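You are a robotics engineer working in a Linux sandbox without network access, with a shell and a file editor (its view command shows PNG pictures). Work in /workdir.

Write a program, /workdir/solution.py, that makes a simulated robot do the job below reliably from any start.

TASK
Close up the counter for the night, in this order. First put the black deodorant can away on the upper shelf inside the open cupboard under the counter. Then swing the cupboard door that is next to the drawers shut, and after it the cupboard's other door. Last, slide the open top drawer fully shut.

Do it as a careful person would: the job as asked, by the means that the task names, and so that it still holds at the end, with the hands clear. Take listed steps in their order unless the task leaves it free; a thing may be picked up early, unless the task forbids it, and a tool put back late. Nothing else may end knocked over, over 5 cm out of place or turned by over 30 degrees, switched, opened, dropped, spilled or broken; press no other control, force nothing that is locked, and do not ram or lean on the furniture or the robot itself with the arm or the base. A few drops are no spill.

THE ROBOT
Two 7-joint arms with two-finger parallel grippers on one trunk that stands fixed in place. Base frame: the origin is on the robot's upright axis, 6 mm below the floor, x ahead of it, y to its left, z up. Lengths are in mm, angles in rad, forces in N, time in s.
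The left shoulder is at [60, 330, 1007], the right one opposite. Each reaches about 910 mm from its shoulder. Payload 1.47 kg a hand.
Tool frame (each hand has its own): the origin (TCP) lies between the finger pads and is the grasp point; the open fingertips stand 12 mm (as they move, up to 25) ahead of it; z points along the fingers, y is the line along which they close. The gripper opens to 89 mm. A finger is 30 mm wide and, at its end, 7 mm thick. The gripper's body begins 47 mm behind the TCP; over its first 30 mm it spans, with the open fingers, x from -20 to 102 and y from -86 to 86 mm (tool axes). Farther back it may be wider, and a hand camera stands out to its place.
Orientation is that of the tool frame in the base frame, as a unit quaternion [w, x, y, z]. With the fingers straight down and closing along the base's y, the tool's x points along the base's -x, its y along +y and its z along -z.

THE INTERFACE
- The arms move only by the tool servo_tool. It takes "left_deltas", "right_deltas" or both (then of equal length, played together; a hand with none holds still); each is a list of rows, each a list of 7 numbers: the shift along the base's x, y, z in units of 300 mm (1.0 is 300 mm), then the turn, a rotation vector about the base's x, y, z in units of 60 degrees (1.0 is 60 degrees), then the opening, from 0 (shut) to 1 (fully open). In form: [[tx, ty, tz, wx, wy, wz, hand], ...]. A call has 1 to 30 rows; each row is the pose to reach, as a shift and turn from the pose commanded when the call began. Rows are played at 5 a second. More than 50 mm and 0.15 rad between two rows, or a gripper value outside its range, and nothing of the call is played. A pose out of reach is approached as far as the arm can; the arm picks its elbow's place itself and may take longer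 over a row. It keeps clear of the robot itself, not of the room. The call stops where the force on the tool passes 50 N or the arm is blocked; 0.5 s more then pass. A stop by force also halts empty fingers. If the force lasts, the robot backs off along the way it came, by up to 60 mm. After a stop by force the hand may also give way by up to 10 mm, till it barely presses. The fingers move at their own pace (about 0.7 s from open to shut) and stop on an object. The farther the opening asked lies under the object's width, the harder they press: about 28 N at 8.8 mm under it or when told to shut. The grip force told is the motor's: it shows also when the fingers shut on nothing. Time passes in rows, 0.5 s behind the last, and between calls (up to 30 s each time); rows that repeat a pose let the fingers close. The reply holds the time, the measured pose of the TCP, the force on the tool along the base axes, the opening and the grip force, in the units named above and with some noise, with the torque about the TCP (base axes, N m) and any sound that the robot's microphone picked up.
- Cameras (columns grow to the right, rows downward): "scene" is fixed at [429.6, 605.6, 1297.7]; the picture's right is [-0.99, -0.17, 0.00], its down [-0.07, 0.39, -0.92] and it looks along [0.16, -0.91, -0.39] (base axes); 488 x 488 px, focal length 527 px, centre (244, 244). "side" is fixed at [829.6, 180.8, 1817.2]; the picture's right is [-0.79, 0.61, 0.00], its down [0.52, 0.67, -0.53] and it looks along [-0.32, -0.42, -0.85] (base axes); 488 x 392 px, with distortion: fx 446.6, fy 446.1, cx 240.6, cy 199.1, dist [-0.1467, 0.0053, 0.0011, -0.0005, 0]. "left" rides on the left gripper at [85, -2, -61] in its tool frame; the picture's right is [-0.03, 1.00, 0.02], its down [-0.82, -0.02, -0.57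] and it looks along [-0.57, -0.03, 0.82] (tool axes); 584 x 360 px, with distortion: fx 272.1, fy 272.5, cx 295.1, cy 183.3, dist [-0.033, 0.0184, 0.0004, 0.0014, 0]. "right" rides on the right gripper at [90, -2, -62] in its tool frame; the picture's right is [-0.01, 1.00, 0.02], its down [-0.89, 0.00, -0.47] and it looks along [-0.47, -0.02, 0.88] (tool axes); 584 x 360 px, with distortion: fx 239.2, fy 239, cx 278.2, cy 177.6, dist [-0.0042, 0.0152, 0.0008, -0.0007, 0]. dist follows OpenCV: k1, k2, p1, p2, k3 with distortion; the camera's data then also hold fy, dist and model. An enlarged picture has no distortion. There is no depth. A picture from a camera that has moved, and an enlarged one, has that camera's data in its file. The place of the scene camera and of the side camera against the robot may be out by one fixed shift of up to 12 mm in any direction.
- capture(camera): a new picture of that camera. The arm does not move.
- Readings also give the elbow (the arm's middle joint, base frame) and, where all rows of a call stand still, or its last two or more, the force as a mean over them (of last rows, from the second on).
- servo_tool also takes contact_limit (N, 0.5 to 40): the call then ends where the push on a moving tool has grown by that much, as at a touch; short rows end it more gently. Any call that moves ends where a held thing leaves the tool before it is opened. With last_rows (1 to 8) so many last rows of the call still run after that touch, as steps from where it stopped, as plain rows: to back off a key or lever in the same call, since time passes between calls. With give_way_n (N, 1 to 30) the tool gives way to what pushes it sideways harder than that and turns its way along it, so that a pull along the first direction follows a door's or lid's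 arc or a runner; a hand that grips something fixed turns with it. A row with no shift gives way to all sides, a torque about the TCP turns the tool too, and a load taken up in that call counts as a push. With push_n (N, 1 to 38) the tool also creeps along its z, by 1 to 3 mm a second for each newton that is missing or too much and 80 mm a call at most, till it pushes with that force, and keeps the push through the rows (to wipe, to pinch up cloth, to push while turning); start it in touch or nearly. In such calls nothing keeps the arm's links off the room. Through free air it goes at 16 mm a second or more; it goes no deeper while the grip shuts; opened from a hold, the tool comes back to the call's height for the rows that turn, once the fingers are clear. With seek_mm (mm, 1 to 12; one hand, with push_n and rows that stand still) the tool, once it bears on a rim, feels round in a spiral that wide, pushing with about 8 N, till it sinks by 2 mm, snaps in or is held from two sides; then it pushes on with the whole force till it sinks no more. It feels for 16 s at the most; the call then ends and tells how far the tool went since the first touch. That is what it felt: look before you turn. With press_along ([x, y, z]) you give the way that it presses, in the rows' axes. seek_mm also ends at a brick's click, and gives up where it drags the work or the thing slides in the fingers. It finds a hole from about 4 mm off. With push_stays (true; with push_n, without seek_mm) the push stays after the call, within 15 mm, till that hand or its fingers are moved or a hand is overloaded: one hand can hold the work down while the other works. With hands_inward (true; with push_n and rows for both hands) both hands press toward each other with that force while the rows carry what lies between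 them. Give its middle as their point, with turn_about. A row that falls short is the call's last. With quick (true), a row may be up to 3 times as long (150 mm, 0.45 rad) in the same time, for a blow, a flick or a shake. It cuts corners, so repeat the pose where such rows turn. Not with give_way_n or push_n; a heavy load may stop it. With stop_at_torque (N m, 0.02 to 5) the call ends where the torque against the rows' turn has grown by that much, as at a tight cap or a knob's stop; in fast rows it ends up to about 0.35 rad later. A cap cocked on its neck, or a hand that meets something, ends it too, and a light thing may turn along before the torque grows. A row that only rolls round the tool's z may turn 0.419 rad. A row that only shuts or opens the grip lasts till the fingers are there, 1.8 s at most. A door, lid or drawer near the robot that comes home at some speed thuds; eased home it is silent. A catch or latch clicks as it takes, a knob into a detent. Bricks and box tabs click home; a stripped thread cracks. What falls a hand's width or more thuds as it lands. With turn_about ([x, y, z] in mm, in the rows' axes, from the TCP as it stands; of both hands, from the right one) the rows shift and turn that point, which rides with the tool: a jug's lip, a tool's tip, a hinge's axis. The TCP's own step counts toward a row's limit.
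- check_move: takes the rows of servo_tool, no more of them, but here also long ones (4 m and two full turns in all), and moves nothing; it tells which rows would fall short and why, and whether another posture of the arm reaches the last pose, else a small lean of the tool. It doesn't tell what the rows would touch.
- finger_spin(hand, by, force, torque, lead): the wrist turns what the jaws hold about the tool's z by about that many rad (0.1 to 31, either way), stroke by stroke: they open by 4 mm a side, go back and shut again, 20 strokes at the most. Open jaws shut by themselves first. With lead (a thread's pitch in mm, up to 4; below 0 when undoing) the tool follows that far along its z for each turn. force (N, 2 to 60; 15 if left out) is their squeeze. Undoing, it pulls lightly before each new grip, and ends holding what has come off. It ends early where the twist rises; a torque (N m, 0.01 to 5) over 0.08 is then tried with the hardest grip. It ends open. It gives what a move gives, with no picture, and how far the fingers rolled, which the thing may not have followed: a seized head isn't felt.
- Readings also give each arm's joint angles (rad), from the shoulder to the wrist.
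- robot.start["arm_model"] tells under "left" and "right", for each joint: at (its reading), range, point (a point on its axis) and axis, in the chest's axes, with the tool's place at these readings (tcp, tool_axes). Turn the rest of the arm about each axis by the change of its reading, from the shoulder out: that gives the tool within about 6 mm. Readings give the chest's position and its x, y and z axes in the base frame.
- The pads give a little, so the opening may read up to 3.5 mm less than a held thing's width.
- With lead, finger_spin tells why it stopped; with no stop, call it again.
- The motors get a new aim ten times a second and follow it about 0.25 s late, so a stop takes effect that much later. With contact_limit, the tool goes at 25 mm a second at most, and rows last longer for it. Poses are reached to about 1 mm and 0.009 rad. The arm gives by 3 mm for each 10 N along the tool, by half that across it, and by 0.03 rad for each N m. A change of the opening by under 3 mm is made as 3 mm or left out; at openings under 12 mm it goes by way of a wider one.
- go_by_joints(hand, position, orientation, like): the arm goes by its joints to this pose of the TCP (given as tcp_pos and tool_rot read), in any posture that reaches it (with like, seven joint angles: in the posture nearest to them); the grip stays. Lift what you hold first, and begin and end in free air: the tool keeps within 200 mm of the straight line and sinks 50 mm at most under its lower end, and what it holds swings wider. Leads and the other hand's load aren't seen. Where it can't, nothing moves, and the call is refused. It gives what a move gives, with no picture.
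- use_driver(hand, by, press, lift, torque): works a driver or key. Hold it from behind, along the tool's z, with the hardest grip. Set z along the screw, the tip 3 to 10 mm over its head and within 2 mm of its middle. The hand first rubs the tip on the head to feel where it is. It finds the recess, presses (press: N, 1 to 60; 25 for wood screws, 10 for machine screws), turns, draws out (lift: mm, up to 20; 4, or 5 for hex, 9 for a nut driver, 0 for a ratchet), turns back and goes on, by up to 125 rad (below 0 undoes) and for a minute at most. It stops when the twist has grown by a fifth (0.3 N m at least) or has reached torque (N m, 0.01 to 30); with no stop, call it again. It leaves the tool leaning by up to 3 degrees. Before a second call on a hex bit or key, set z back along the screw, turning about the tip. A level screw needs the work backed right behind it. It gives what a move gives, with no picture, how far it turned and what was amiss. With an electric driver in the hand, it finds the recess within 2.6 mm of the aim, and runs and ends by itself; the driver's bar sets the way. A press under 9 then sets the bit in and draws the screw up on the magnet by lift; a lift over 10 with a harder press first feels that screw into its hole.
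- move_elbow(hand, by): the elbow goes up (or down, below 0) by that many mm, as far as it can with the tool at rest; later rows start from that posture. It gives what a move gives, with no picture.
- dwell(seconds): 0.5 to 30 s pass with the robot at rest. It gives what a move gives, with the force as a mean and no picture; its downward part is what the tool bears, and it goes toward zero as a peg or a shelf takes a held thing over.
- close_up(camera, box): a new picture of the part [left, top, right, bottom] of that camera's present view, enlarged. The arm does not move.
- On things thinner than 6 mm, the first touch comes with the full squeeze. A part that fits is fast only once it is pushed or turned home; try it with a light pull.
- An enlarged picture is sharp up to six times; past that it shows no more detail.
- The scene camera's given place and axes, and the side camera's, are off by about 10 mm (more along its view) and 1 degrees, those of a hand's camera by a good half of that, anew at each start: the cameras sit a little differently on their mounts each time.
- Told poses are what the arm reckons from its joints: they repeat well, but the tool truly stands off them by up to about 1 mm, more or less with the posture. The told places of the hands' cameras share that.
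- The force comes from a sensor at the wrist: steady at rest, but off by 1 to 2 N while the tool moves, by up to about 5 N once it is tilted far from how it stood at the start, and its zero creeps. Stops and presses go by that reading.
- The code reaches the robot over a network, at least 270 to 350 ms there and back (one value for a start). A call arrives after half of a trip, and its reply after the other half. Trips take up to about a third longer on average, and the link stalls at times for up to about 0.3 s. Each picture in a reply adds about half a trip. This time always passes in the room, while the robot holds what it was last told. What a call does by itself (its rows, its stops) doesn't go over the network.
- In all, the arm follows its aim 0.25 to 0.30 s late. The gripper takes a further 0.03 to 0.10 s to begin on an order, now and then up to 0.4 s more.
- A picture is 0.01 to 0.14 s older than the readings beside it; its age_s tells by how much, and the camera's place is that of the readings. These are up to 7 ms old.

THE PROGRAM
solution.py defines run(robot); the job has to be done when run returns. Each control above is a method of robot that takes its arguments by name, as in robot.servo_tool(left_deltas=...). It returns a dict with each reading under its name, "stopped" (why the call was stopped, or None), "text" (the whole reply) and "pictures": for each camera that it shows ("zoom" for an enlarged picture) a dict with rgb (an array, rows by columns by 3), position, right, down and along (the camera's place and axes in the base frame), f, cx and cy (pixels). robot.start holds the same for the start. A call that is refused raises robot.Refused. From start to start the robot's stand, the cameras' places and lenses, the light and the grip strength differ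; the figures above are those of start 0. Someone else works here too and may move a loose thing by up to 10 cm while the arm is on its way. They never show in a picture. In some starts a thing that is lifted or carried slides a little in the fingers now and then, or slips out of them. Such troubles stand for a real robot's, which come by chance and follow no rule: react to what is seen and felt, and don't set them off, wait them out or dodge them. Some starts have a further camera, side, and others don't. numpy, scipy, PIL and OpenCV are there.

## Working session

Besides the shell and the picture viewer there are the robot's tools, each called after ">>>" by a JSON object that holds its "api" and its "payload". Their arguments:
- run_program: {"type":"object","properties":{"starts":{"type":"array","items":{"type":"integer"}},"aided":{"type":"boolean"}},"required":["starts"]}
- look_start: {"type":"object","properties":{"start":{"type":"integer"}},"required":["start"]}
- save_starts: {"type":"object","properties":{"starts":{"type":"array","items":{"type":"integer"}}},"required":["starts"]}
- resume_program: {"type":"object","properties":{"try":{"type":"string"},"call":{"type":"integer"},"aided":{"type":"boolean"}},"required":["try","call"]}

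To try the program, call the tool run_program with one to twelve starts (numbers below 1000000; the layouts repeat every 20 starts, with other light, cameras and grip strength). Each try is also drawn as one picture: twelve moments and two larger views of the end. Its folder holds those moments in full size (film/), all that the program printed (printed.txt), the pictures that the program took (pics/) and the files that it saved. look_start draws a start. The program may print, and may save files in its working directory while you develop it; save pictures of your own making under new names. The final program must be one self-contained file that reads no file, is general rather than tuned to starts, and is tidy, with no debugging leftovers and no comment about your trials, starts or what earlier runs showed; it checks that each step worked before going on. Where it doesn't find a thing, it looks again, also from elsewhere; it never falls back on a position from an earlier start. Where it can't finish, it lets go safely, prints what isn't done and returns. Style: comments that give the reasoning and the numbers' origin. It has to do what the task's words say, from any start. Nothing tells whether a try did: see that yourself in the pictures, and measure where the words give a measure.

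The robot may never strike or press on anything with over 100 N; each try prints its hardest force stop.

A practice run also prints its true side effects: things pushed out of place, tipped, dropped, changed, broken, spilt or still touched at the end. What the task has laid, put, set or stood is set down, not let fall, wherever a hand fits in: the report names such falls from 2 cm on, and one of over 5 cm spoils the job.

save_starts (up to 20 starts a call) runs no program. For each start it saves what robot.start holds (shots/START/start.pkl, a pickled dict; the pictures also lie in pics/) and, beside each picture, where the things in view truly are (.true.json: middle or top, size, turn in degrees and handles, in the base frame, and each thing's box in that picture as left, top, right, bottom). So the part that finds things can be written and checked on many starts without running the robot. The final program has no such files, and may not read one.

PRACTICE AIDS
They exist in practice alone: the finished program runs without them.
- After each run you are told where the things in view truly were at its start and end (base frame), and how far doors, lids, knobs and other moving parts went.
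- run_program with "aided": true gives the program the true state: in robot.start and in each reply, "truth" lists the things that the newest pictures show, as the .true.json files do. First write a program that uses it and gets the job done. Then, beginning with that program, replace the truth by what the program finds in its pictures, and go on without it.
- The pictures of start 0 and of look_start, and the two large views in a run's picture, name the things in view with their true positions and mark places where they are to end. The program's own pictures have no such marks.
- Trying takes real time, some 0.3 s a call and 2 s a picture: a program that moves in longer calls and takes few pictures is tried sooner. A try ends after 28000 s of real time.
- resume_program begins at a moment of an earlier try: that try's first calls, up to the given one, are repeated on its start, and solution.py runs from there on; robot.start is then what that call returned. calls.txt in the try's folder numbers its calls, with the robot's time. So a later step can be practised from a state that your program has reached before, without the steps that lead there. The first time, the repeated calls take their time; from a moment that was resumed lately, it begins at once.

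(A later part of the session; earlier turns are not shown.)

View /workdir/out/m_scene0.png

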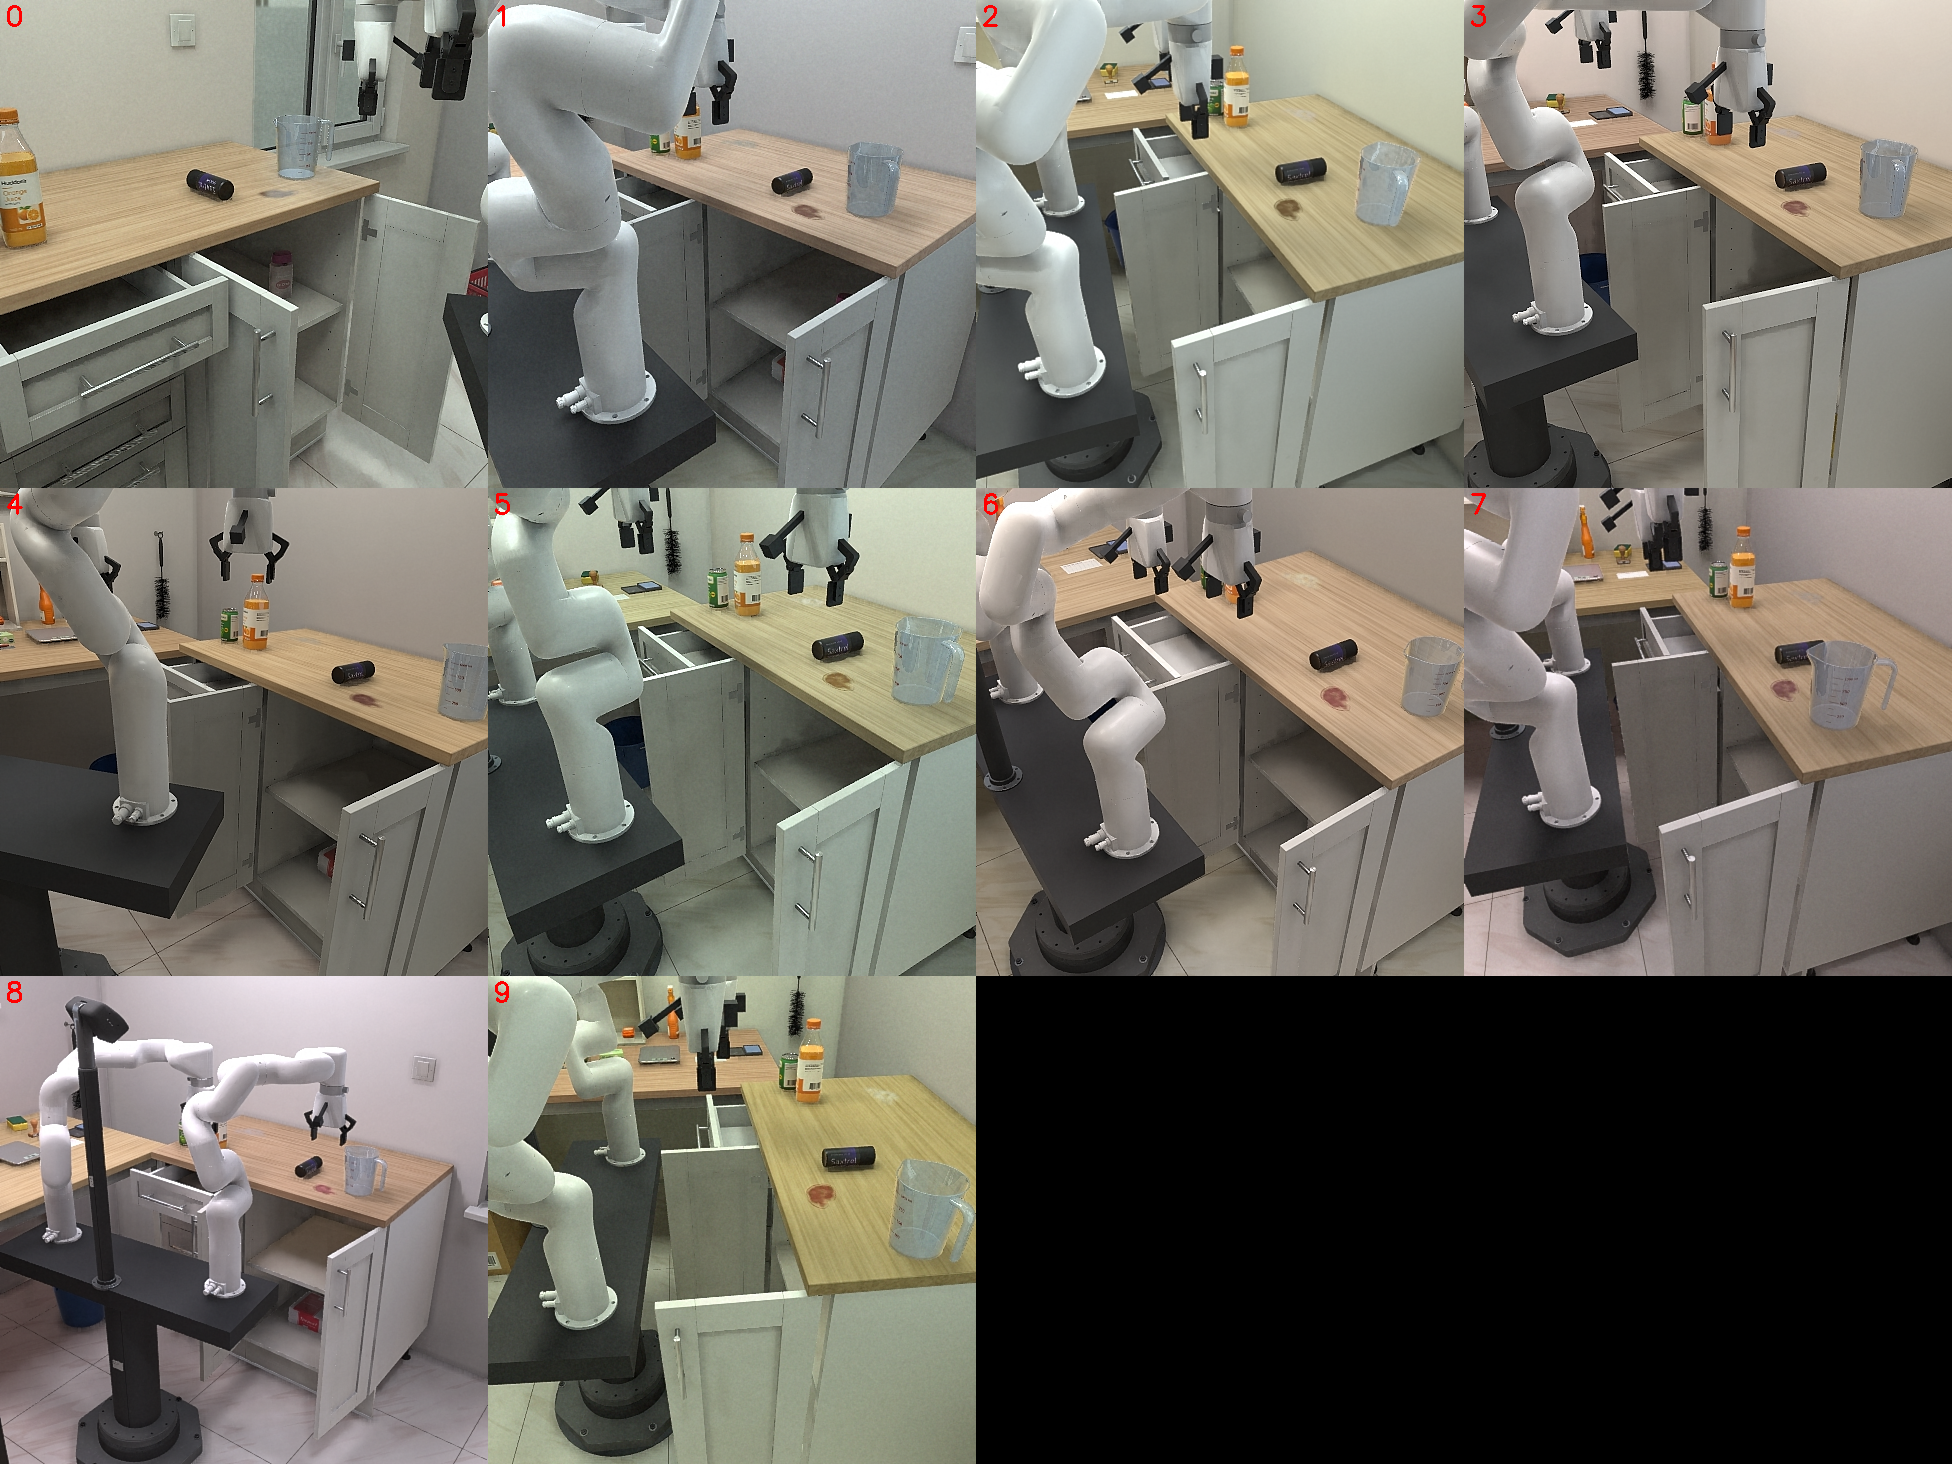

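View /workdir/out/m_scene1.png

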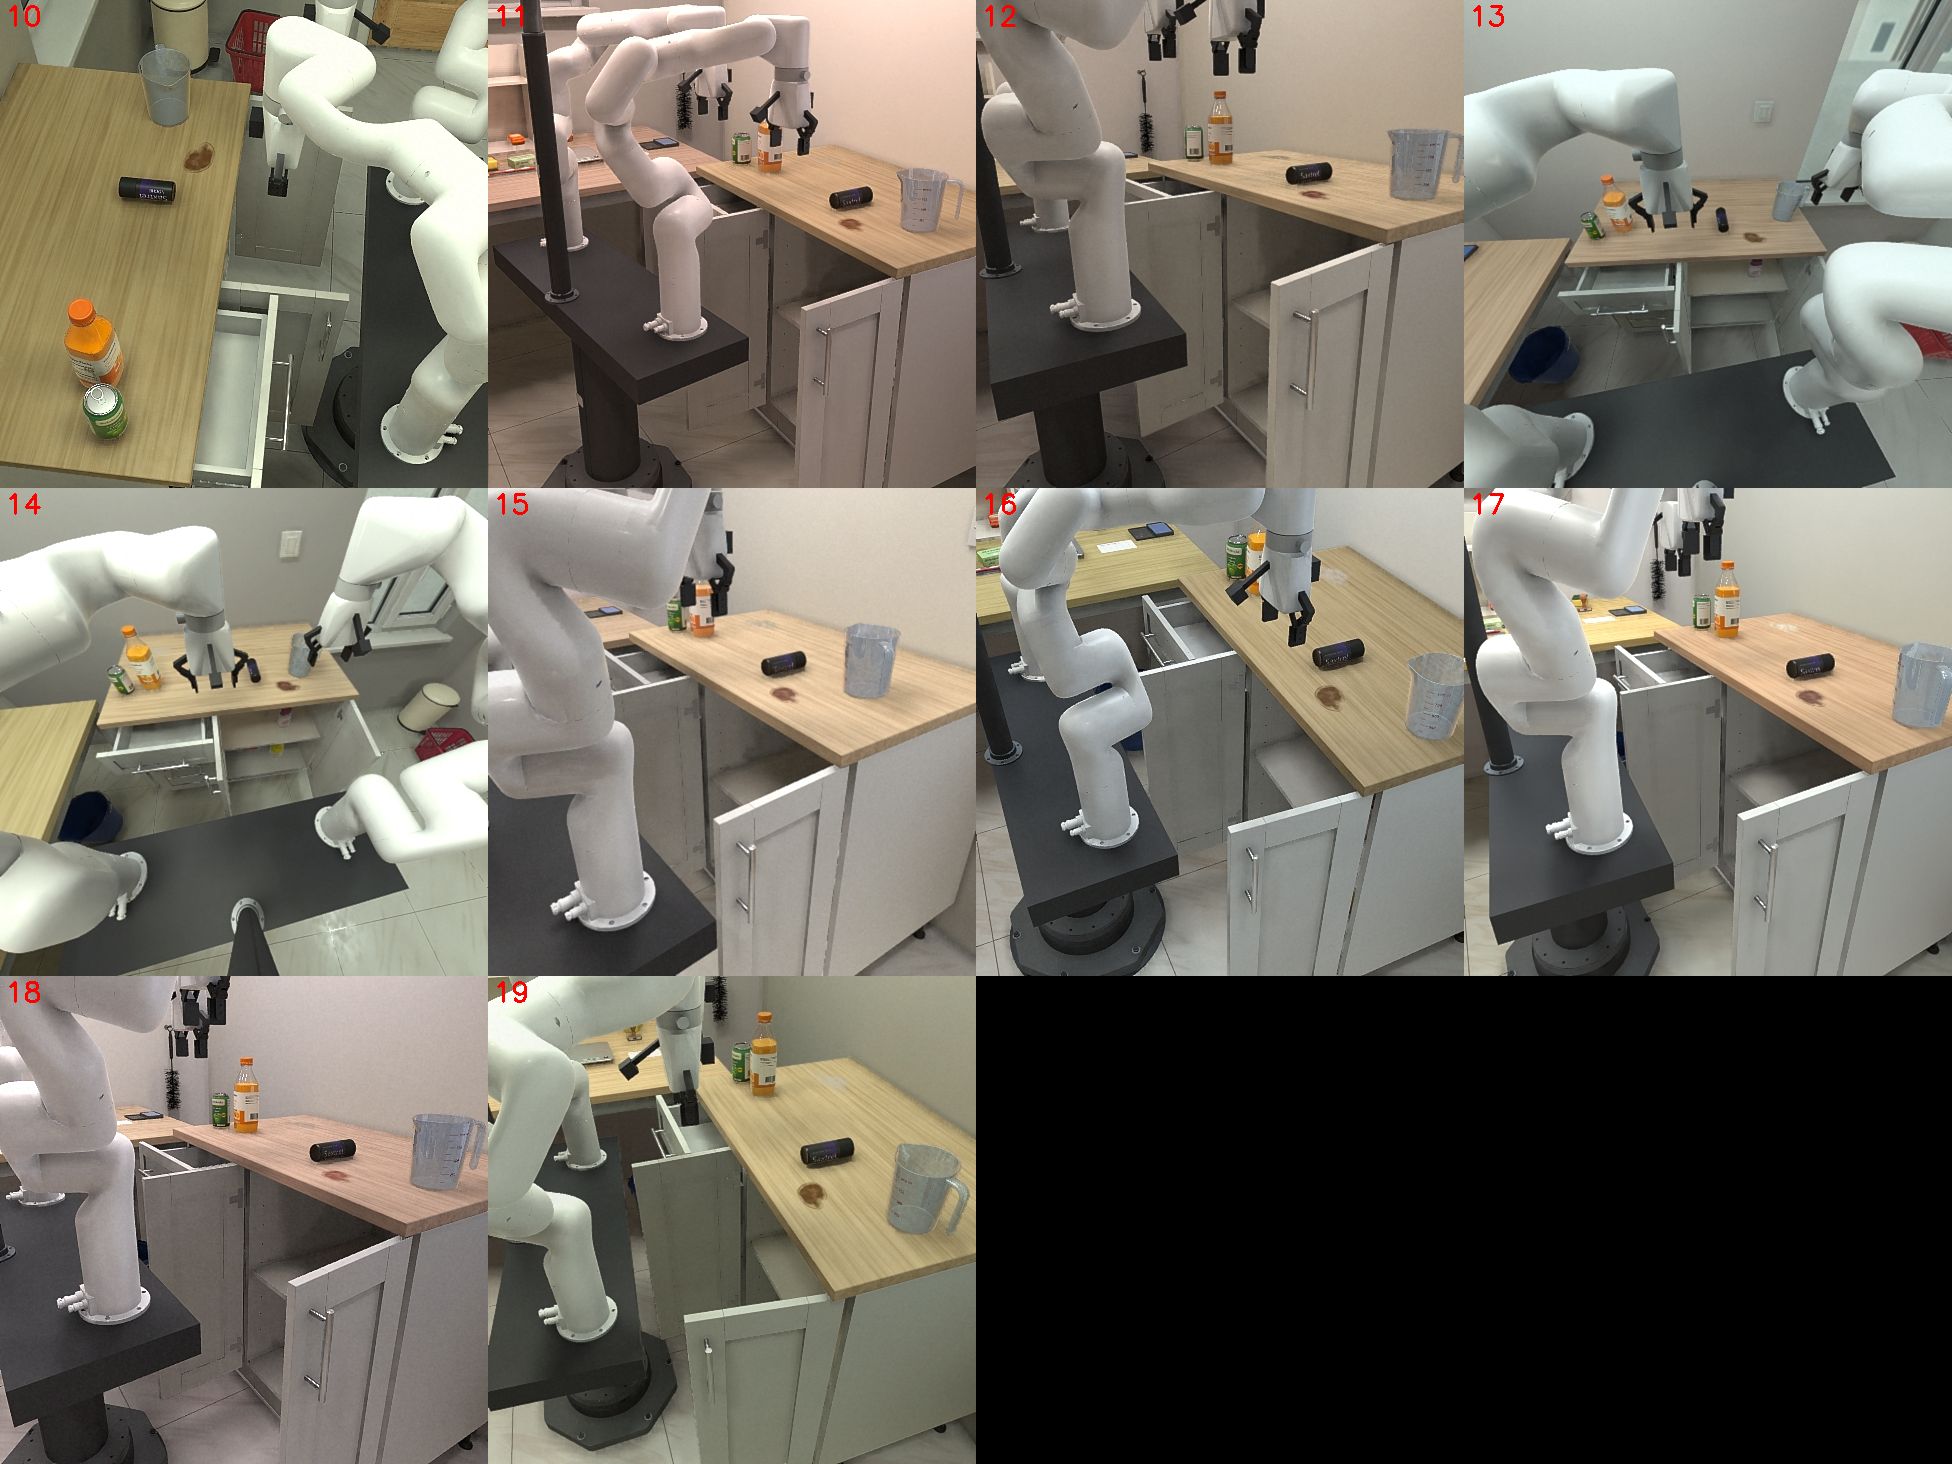

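```bash
cd /workdir; cat > dev/truth.py <<'E'
import json,glob,pickle,numpy as np
def truth(s):
    T={}
    for f in glob.glob(f'/workdir/shots/{s}/pics/*.true.json'):
        for t in json.load(open(f))['things']:
            t=dict(t);t.pop('box',None);T[t['name']]=t
    return T
def start(s): return pickle.load(open(f'/workdir/shots/{s}/start.pkl','rb'))
if __name__=='__main__':
  for s in range(20):
    T=truth(s);d=start(s)
    print('==',s,'L',d['left_tcp_pos'],'R',d['right_tcp_pos'],d['right_tool_rot'],'scene',d['pictures']['scene']['position'],d['pictures']['scene']['along'], d['chest position'])
    for n,t in sorted(T.items()):
        print('  ',n,{k:v for k,v in t.items() if k not in('name','moves','shut_open')})
E
python3 dev/truth.py | sed 's/\.0\b//g; s/[\x27,]//g' | cut -c1-230
```

```text
== 0 L [319.8 -21.6 1225.9] R [374 -471.9 1133.4] [-0.001 0 1 0] scene [ 429.6  605.6 1297.7] [ 0.1575 -0.9067 -0.3913] [-0 -0 1007]
   deodorant can {centre: [704 -535 929] size: [47 47 112] yaw: 51 tilt: 90 foot_top_z: [904 954]}
   deodorant cap {centre: [741 -566 929] size: [48 47 39] yaw: 51 tilt: 90 foot_top_z: [904 954]}
   left stock cupboard door {centre: [584 -197 517] handles: [[526 -90 753]] axis: [0 0 -1] pivot: [706 -284 515] now: 90}
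   measuring jug {centre: [511 -756 978] size: [173 120 145] yaw: -149 tilt: 0 foot_top_z: [906 1051] handles: [[442 -797 986]]}
   right stock cupboard door {centre: [216 -654 517] handles: [[98 -627 753]] axis: [0 0 1] pivot: [333 -747 515] now: 93.5}
   top drawer unit drawer {centre: [878 -163 787] handles: [[686 -8 803]] axis: [-0.78 0.63 0] now: 150}
   top stock cupboard shelf {top: [751 -702 526] size: [554 524] yaw: -129}
== 1 L [318 35.1 1142.8] R [327.7 -213.7 1153] [0 -0.002 1 0.002] scene [-150.9 -902.5 1310. ] [ 0.5616  0.6945 -0.4497] [-0.1 0.2 1007]
   deodorant can {centre: [689 -84 916] size: [45 45 108] yaw: 96 tilt: 90 foot_top_z: [892 940]}
   left stock cupboard door {centre: [369 64 504] handles: [[251 93 740]] axis: [0 0 -1] pivot: [515 96 503] now: 87.2}
   right stock cupboard door {centre: [430 -495 504] handles: [[320 -547 740]] axis: [0 0 1] pivot: [579 -496 503] now: 86.8}
   top drawer unit drawer {centre: [551 303 774] handles: [[306 277 790]] axis: [-0.99 -0.11 0] now: 150}
== 2 L [376.4 109.1 1171.9] R [363.2 -146.6 1136.9] [0 0 1 0] scene [ 160.4 -974.8 1462.3] [ 0.2404  0.7871 -0.5681] [0.2 -0.1 1007]
   deodorant can {centre: [665 -17 933] size: [47 47 113] yaw: 94 tilt: 90 foot_top_z: [908 958]}
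   deodorant cap {centre: [713 -14 933] size: [48 47 39] yaw: 94 tilt: 90 foot_top_z: [908 958]}
   left stock cupboard door {centre: [351 133 520] handles: [[232 158 756]] axis: [0 0 -1] pivot: [496 169 519] now: 83}
   lid {centre: [642 412 1138] size: [41 41 15] yaw: -96 tilt: 0 foot_top_z: [1131 1146]}
   measuring jug {centre: [755 -247 982] size: [173 120 145] yaw: -107 tilt: 0 foot_top_z: [909 1054] handles: [[731 -324 989]]}
   orange juice bottle {centre: [642 412 1026] size: [74 74 233] yaw: -96 tilt: 0 foot_top_z: [909 1142]}
   right stock cupboard door {centre: [386 -431 520] handles: [[279 -489 756]] axis: [0 0 1] pivot: [535 -424 519] now: 92.2}
   top drawer unit drawer {centre: [541 375 790] handles: [[295 359 806]] axis: [-1 -0.07 0] now: 150}
== 3 L [320 -8 1192.3] R [357.1 -532.2 1127.3] [0 0 1 0] scene [ -288.3 -1389.9  1427.3] [ 0.4957  0.7555 -0.4283] [-0.1 0.2 1006.9]
   deodorant can {centre: [707 -309 918] size: [48 48 113] yaw: 84 tilt: 90 foot_top_z: [893 943]}
   left stock cupboard door {centre: [424 -95 505] handles: [[315 -41 741]] axis: [0 0 -1] pivot: [573 -95 503] now: 87.3}
   measuring jug {centre: [736 -557 966] size: [173 120 145] yaw: -123 tilt: 0 foot_top_z: [894 1039] handles: [[692 -624 974]]}
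   right stock cupboard door {centre: [363 -650 505] handles: [[244 -674 741]] axis: [0 0 1] pivot: [507 -687 503] now: 85.3}
   top drawer unit drawer {centre: [653 99 775] handles: [[408 127 791]] axis: [-0.99 0.11 0] now: 150}
== 4 L [389.5 -42.3 1101] R [370.5 -445 1164] [-0.001 -0.001 1 0] scene [-626.7 -676.8 1248.4] [ 0.8823  0.2321 -0.4095] [0 -0 1007.1]
   deodorant can {centre: [576 -693 919] size: [47 47 113] yaw: 51 tilt: 90 foot_top_z: [894 944]}
   deodorant cap {centre: [614 -723 919] size: [48 47 39] yaw: 51 tilt: 90 foot_top_z: [894 944]}
   left stock cupboard door {centre: [455 -355 506] handles: [[397 -248 742]] axis: [0 0 -1] pivot: [577 -441 504] now: 90}
   right stock cupboard door {centre: [95 -806 506] handles: [[-22 -772 742]] axis: [0 0 1] pivot: [205 -905 504] now: 90}
   top drawer unit drawer {centre: [738 -311 776] handles: [[546 -157 792]] axis: [-0.78 0.62 0] now: 163.8}
== 5 L [318.7 -33 1172.9] R [455.4 -448.8 1131.2] [0 -0.002 1 -0.001] scene [ -108.4 -1047.8  1335.3] [ 0.4837  0.7141 -0.5061] [-0 0.1 1006.8]
   deodorant can {centre: [718 -254 922] size: [48 48 115] yaw: 86 tilt: 90 foot_top_z: [896 947]}
   deodorant cap {centre: [767 -258 922] size: [49 48 40] yaw: 86 tilt: 90 foot_top_z: [896 947]}
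   left stock cupboard door {centre: [425 -45 509] handles: [[316 9 745]] axis: [0 0 -1] pivot: [574 -47 507] now: 90}
   measuring jug {centre: [685 -532 970] size: [173 120 145] yaw: -109 tilt: 0 foot_top_z: [898 1043] handles: [[659 -608 977]]}
   right stock cupboard door {centre: [385 -638 509] handles: [[275 -690 745]] axis: [0 0 1] pivot: [534 -640 507] now: 96.5}
   top drawer unit drawer {centre: [646 151 778] handles: [[400 168 794]] axis: [-1 0.07 0] now: 150}
== 6 L [319.9 -21.4 1138.5] R [308.8 -345 1222] [0 -0.001 1 0.001] scene [ -261.4 -1156.   1714.5] [ 0.4438  0.6488 -0.6182] [-0.1 0 1006.9]
   deodorant can {centre: [701 -231 915] size: [46 46 110] yaw: 88 tilt: 90 foot_top_z: [891 939]}
   left stock cupboard door {centre: [403 -33 503] handles: [[292 17 739]] axis: [0 0 -1] pivot: [552 -29 501] now: 90}
   right stock cupboard door {centre: [384 -617 503] handles: [[273 -665 739]] axis: [0 0 1] pivot: [533 -624 501] now: 92.5}
   top drawer unit drawer {centre: [582 173 773] handles: [[335 180 789]] axis: [-1 0.03 0] now: 185.1}
== 7 L [318.8 34.4 1139.9] R [313.7 -234.3 1226.5] [0 -0.001 1 0] scene [  166.5 -1073.5  1434.8] [ 0.1995  0.8034 -0.561 ] [-0.2 0.1 1006.9]
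   deodorant can {centre: [651 -112 926] size: [47 47 112] yaw: 93 tilt: 90 foot_top_z: [902 951]}
   left stock cupboard door {centre: [337 61 514] handles: [[223 102 750]] axis: [0 0 -1] pivot: [485 78 512] now: 90}
   lid {centre: [635 318 1132] size: [41 41 15] yaw: -97 tilt: 0 foot_top_z: [1124 1139]}
   measuring jug {centre: [631 -381 975] size: [173 120 145] yaw: -23 tilt: 0 foot_top_z: [903 1048] handles: [[705 -412 983]]}
   orange juice bottle {centre: [635 318 1019] size: [74 74 233] yaw: -97 tilt: 0 foot_top_z: [903 1136]}
   right stock cupboard door {centre: [367 -535 514] handles: [[266 -601 750]] axis: [0 0 1] pivot: [515 -517 512] now: 97.5}
   top drawer unit drawer {centre: [534 283 784] handles: [[287 270 800]] axis: [-1 -0.05 0] now: 150}
== 8 L [388.8 -43.7 1108.2] R [445.2 -479.9 1134.5] [0 0 1 0] scene [-1447.7 -1238.6  1858.5] [ 0.7741  0.447  -0.4483] [-0.1 0.1 1007]
   deodorant can {centre: [672 -317 926] size: [48 48 114] yaw: 84 tilt: 90 foot_top_z: [901 951]}
   deodorant cap {centre: [721 -323 926] size: [48 48 39] yaw: 84 tilt: 90 foot_top_z: [901 951]}
   drink can {centre: [688 225 955] size: [67 67 107] yaw: -84 tilt: 0 foot_top_z: [902 1009]}
   left stock cupboard door {centre: [389 -116 513] handles: [[276 -72 749]] axis: [0 0 -1] pivot: [538 -103 512] now: 82.2}
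   measuring jug {centre: [613 -552 975] size: [173 120 145] yaw: -107 tilt: 0 foot_top_z: [902 1047] handles: [[590 -629 982]]}
   orange juice bottle {centre: [725 110 1019] size: [74 74 233] yaw: -106 tilt: 0 foot_top_z: [902 1135]}
   right stock cupboard door {centre: [329 -651 513] handles: [[209 -670 749]] axis: [0 0 1] pivot: [472 -695 512] now: 82.7}
   top drawer unit drawer {centre: [607 93 783] handles: [[362 120 799]] axis: [-0.99 0.11 0] now: 161.9}
== 9 L [370 128.9 1132.9] R [328.7 -213.4 1182.7] [0 0 1 -0.001] scene [  331.6 -1044.5  1460.4] [ 0.0303  0.8166 -0.5765] [0.2 -0 1007]
   deodorant can {centre: [655 -48 918] size: [45 45 108] yaw: 92 tilt: 90 foot_top_z: [894 942]}
   deodorant cap {centre: [701 -46 918] size: [46 45 37] yaw: 92 tilt: 90 foot_top_z: [894 942]}
   left stock cupboard door {centre: [345 128 506] handles: [[230 170 742]] axis: [0 0 -1] pivot: [493 143 505] now: 90}
   lid {centre: [645 382 1124] size: [41 41 15] yaw: -98 tilt: 0 foot_top_z: [1117 1132]}
   orange juice bottle {centre: [645 382 1012] size: [74 74 233] yaw: -98 tilt: 0 foot_top_z: [895 1128]}
   right stock cupboard door {centre: [369 -449 506] handles: [[259 -501 742]] axis: [0 0 1] pivot: [518 -452 505] now: 90}
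   top drawer unit drawer {centre: [543 347 776] handles: [[296 337 792]] axis: [-1 -0.04 0] now: 150}
== 10 L [383.1 81.9 1201.4] R [324.6 -219.1 1189.1] [0 0 1 0] scene [ 343.6  856.1 2056.7] [ 0.0792 -0.5906 -0.8031] [-0.2 0 1007.1]
   deodorant can {centre: [669 -70 916] size: [45 45 107] yaw: 92 tilt: 90 foot_top_z: [892 940]}
   left stock cupboard door {centre: [361 109 505] handles: [[247 152 741]] axis: [0 0 -1] pivot: [509 122 503] now: 90}
   lid {centre: [664 360 1123] size: [41 41 15] yaw: -98 tilt: 0 foot_top_z: [1115 1130]}
   measuring jug {centre: [689 -352 966] size: [173 120 145] yaw: -70 tilt: 0 foot_top_z: [894 1039] handles: [[717 -427 973]]}
   orange juice bottle {centre: [664 360 1010] size: [74 74 233] yaw: -98 tilt: 0 foot_top_z: [894 1127]}
   right stock cupboard door {centre: [380 -462 505] handles: [[267 -508 741]] axis: [0 0 1] pivot: [528 -472 503] now: 87.6}
   top drawer unit drawer {centre: [562 327 774] handles: [[315 319 790]] axis: [-1 -0.03 0] now: 150}
== 11 L [392.2 1.8 1168.2] R [322.6 -404.2 1165.2] [0 -0.001 1 0] scene [ -674.1 -1541.5  1537.8] [ 0.5455  0.7405 -0.3926] [-0.2 -0.1 1007.1]
   deodorant can {centre: [691 -257 926] size: [48 48 115] yaw: 84 tilt: 90 foot_top_z: [900 951]}
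   left stock cupboard door {centre: [407 -36 513] handles: [[301 22 749]] axis: [0 0 -1] pivot: [556 -44 511] now: 90}
   lid {centre: [742 170 1131] size: [41 41 15] yaw: -106 tilt: 0 foot_top_z: [1123 1138]}
   orange juice bottle {centre: [742 170 1018] size: [74 74 233] yaw: -106 tilt: 0 foot_top_z: [902 1135]}
   right stock cupboard door {centre: [343 -618 513] handles: [[228 -659 749]] axis: [0 0 1] pivot: [491 -635 511] now: 93.1}
   top drawer unit drawer {centre: [636 151 782] handles: [[391 178 798]] axis: [-0.99 0.11 0] now: 150}
== 12 L [320.1 10.3 1215.4] R [332.5 -322 1168.9] [0.001 0 1 0] scene [  -72.2 -1091.3  1130.3] [ 0.438   0.8417 -0.3157] [-0.1 -0.1 1007.3]
   deodorant can {centre: [660 -130 920] size: [48 48 115] yaw: 96 tilt: 90 foot_top_z: [895 945]}
   left stock cupboard door {centre: [337 27 507] handles: [[220 62 743]] axis: [0 0 -1] pivot: [484 50 505] now: 90}
   lid {centre: [622 298 1125] size: [41 41 15] yaw: -94 tilt: 0 foot_top_z: [1117 1132]}
   right stock cupboard door {centre: [396 -563 507] handles: [[295 -631 743]] axis: [0 0 1] pivot: [543 -542 505] now: 95.8}
   top drawer unit drawer {centre: [511 257 777] handles: [[266 232 793]] axis: [-0.99 -0.1 0] now: 160.9}
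== 13 L [391.1 -3.4 1165.2] R [440.3 -462.5 1159.2] [0 0 1 0] scene [  -4.4  -19.4 1488.3] [ 0.683  -0.1355 -0.7178] [0 -0.2 1007]
   deodorant can {centre: [680 -208 920] size: [48 48 114] yaw: 84 tilt: 90 foot_top_z: [894 945]}
   left stock cupboard door {centre: [397 13 507] handles: [[290 72 743]] axis: [0 0 -1] pivot: [545 6 505] now: 90}
   lid {centre: [732 219 1125] size: [41 41 15] yaw: -106 tilt: 0 foot_top_z: [1117 1132]}
   measuring jug {centre: [702 -521 968] size: [173 120 145] yaw: -82 tilt: 0 foot_top_z: [896 1041] handles: [[712 -601 976]]}
   orange juice bottle {centre: [732 219 1012] size: [74 74 233] yaw: -106 tilt: 0 foot_top_z: [896 1129]}
   right stock cupboard door {centre: [337 -546 507] handles: [[218 -567 743]] axis: [0 0 1] pivot: [481 -586 505] now: 83.9}
   top drawer unit drawer {centre: [626 201 777] handles: [[380 227 792]] axis: [-0.99 0.11 0] now: 150}
== 14 L [391.2 -20.2 1127] R [402.7 -331.3 1150.4] [0 0 1 0] scene [ -13.1  -16.4 1476.5] [ 0.5916 -0.1091 -0.7988] [0 -0.1 1007]
   deodorant can {centre: [682 -201 924] size: [45 45 108] yaw: 87 tilt: 90 foot_top_z: [900 948]}
   deodorant cap {centre: [729 -203 924] size: [46 45 37] yaw: 87 tilt: 90 foot_top_z: [900 948]}
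   left stock cupboard door {centre: [391 5 512] handles: [[282 58 748]] axis: [0 0 -1] pivot: [540 5 511] now: 90}
   lid {centre: [715 228 1130] size: [41 41 15] yaw: -103 tilt: 0 foot_top_z: [1123 1138]}
   measuring jug {centre: [678 -421 974] size: [173 120 145] yaw: -73 tilt: 0 foot_top_z: [901 1046] handles: [[702 -497 981]]}
   orange juice bottle {centre: [715 228 1018] size: [74 74 233] yaw: -103 tilt: 0 foot_top_z: [901 1134]}
   right stock cupboard door {centre: [362 -553 512] handles: [[243 -579 748]] axis: [0 0 1] pivot: [506 -589 511] now: 82.9}
   top drawer unit drawer {centre: [610 204 782] handles: [[364 218 798]] axis: [-1 0.06 0] now: 150}
== 15 L [352 172.6 1148.9] R [350.9 -172.6 1140.1] [0 -0.001 1 0] scene [-120.2 -857.3 1323.8] [ 0.5355  0.7038 -0.4667] [-0.1 -0 1006.9]
   deodorant can {centre: [691 -24 916] size: [46 46 109] yaw: 86 tilt: 90 foot_top_z: [892 941]}
   left stock cupboard door {centre: [401 184 505] handles: [[292 238 741]] axis: [0 0 -1] pivot: [550 183 503] now: 90}
   lid {centre: [726 404 1123] size: [41 41 15] yaw: -104 tilt: 0 foot_top_z: [1115 1130]}
   measuring jug {centre: [747 -258 966] size: [173 120 145] yaw: -119 tilt: 0 foot_top_z: [894 1039] handles: [[709 -328 973]]}
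   right stock cupboard door {centre: [362 -398 505] handles: [[249 -442 741]] axis: [0 0 1] pivot: [510 -411 503] now: 92.3}
   top drawer unit drawer {centre: [621 381 774] handles: [[375 397 790]] axis: [-1 0.07 0] now: 150}
== 16 L [429 485.8 1205.6] R [409.7 -399.3 1164.5] [0 0 1 -0.001] scene [  -81.1 -1234.4  1709.1] [ 0.3369  0.7106 -0.6177] [-0.1 -0 1006.9]
   deodorant can {centre: [693 -182 916] size: [46 46 109] yaw: 89 tilt: 90 foot_top_z: [891 940]}
   drink can {centre: [684 347 954] size: [70 70 123] yaw: -60 tilt: 0 foot_top_z: [893 1016]}
   left stock cupboard door {centre: [393 12 504] handles: [[282 61 740]] axis: [0 0 -1] pivot: [542 18 502] now: 90}
   measuring jug {centre: [741 -494 965] size: [173 120 145] yaw: -46 tilt: 0 foot_top_z: [893 1038] handles: [[798 -552 973]]}
   orange juice bottle {centre: [708 248 1009] size: [74 74 233] yaw: -101 tilt: 0 foot_top_z: [893 1126]}
   right stock cupboard door {centre: [384 -556 504] handles: [[268 -593 740]] axis: [0 0 1] pivot: [531 -576 502] now: 86.3}
   top drawer unit drawer {centre: [604 220 774] handles: [[357 224 789]] axis: [-1 0.02 0] now: 150}
== 17 L [381.6 87.2 1156.1] R [312 -236.5 1230.2] [0 0.001 1 0] scene [  -16.5 -1040.   1313.5] [ 0.3561  0.8135 -0.4598] [0 -0.2 1006.9]
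   deodorant can {centre: [668 -110 925] size: [48 48 114] yaw: 95 tilt: 90 foot_top_z: [899 950]}
   drink can {centre: [590 428 959] size: [63 63 116] yaw: -127 tilt: 0 foot_top_z: [901 1017]}
   left stock cupboard door {centre: [346 51 512] handles: [[230 87 748]] axis: [0 0 -1] pivot: [494 73 510] now: 90}
   lid {centre: [634 319 1130] size: [41 41 15] yaw: -95 tilt: 0 foot_top_z: [1122 1137]}
   orange juice bottle {centre: [634 319 1017] size: [74 74 233] yaw: -95 tilt: 0 foot_top_z: [901 1134]}
   right stock cupboard door {centre: [399 -524 512] handles: [[291 -581 748]] axis: [0 0 1] pivot: [547 -520 510] now: 90}
   top drawer unit drawer {centre: [505 277 782] handles: [[259 255 798]] axis: [-1 -0.09 0] now: 179}
== 18 L [391.3 -10.4 1156.4] R [291.1 -262.1 1221.8] [0.001 0 1 0] scene [ -118.7 -1051.2  1196.9] [ 0.5079  0.7759 -0.3743] [0.1 -0 1007]
   deodorant can {centre: [705 -185 915] size: [47 47 113] yaw: 89 tilt: 90 foot_top_z: [890 940]}
   left stock cupboard door {centre: [403 9 502] handles: [[291 58 738]] axis: [0 0 -1] pivot: [552 15 501] now: 90}
   lid {centre: [717 245 1120] size: [41 41 15] yaw: -101 tilt: 0 foot_top_z: [1113 1128]}
   orange juice bottle {centre: [717 245 1008] size: [74 74 233] yaw: -101 tilt: 0 foot_top_z: [891 1124]}
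   right stock cupboard door {centre: [393 -584 502] handles: [[285 -640 738]] axis: [0 0 1] pivot: [542 -580 501] now: 96}
   top drawer unit drawer {centre: [603 217 772] handles: [[357 221 788]] axis: [-1 0.02 0] now: 160.2}
== 19 L [384 76.9 1167.4] R [315.7 -231.6 1146.6] [0 0 1 0] scene [  222.5 -1033.3  1525. ] [ 0.178   0.7662 -0.6175] [0.1 -0 1007]
   deodorant can {centre: [667 -108 931] size: [47 47 113] yaw: 95 tilt: 90 foot_top_z: [906 956]}
   left stock cupboard door {centre: [346 53 518] handles: [[230 89 754]] axis: [0 0 -1] pivot: [493 74 517] now: 90}
   lid {centre: [634 320 1136] size: [41 41 15] yaw: -95 tilt: 0 foot_top_z: [1129 1144]}
   orange juice bottle {centre: [634 320 1024] size: [74 74 233] yaw: -95 tilt: 0 foot_top_z: [907 1140]}
   right stock cupboard door {centre: [398 -502 518] handles: [[283 -543 754]] axis: [0 0 1] pivot: [546 -518 517] now: 82}
   top drawer unit drawer {centre: [534 281 788] handles: [[288 260 804]] axis: [-1 -0.09 0] now: 150}
```

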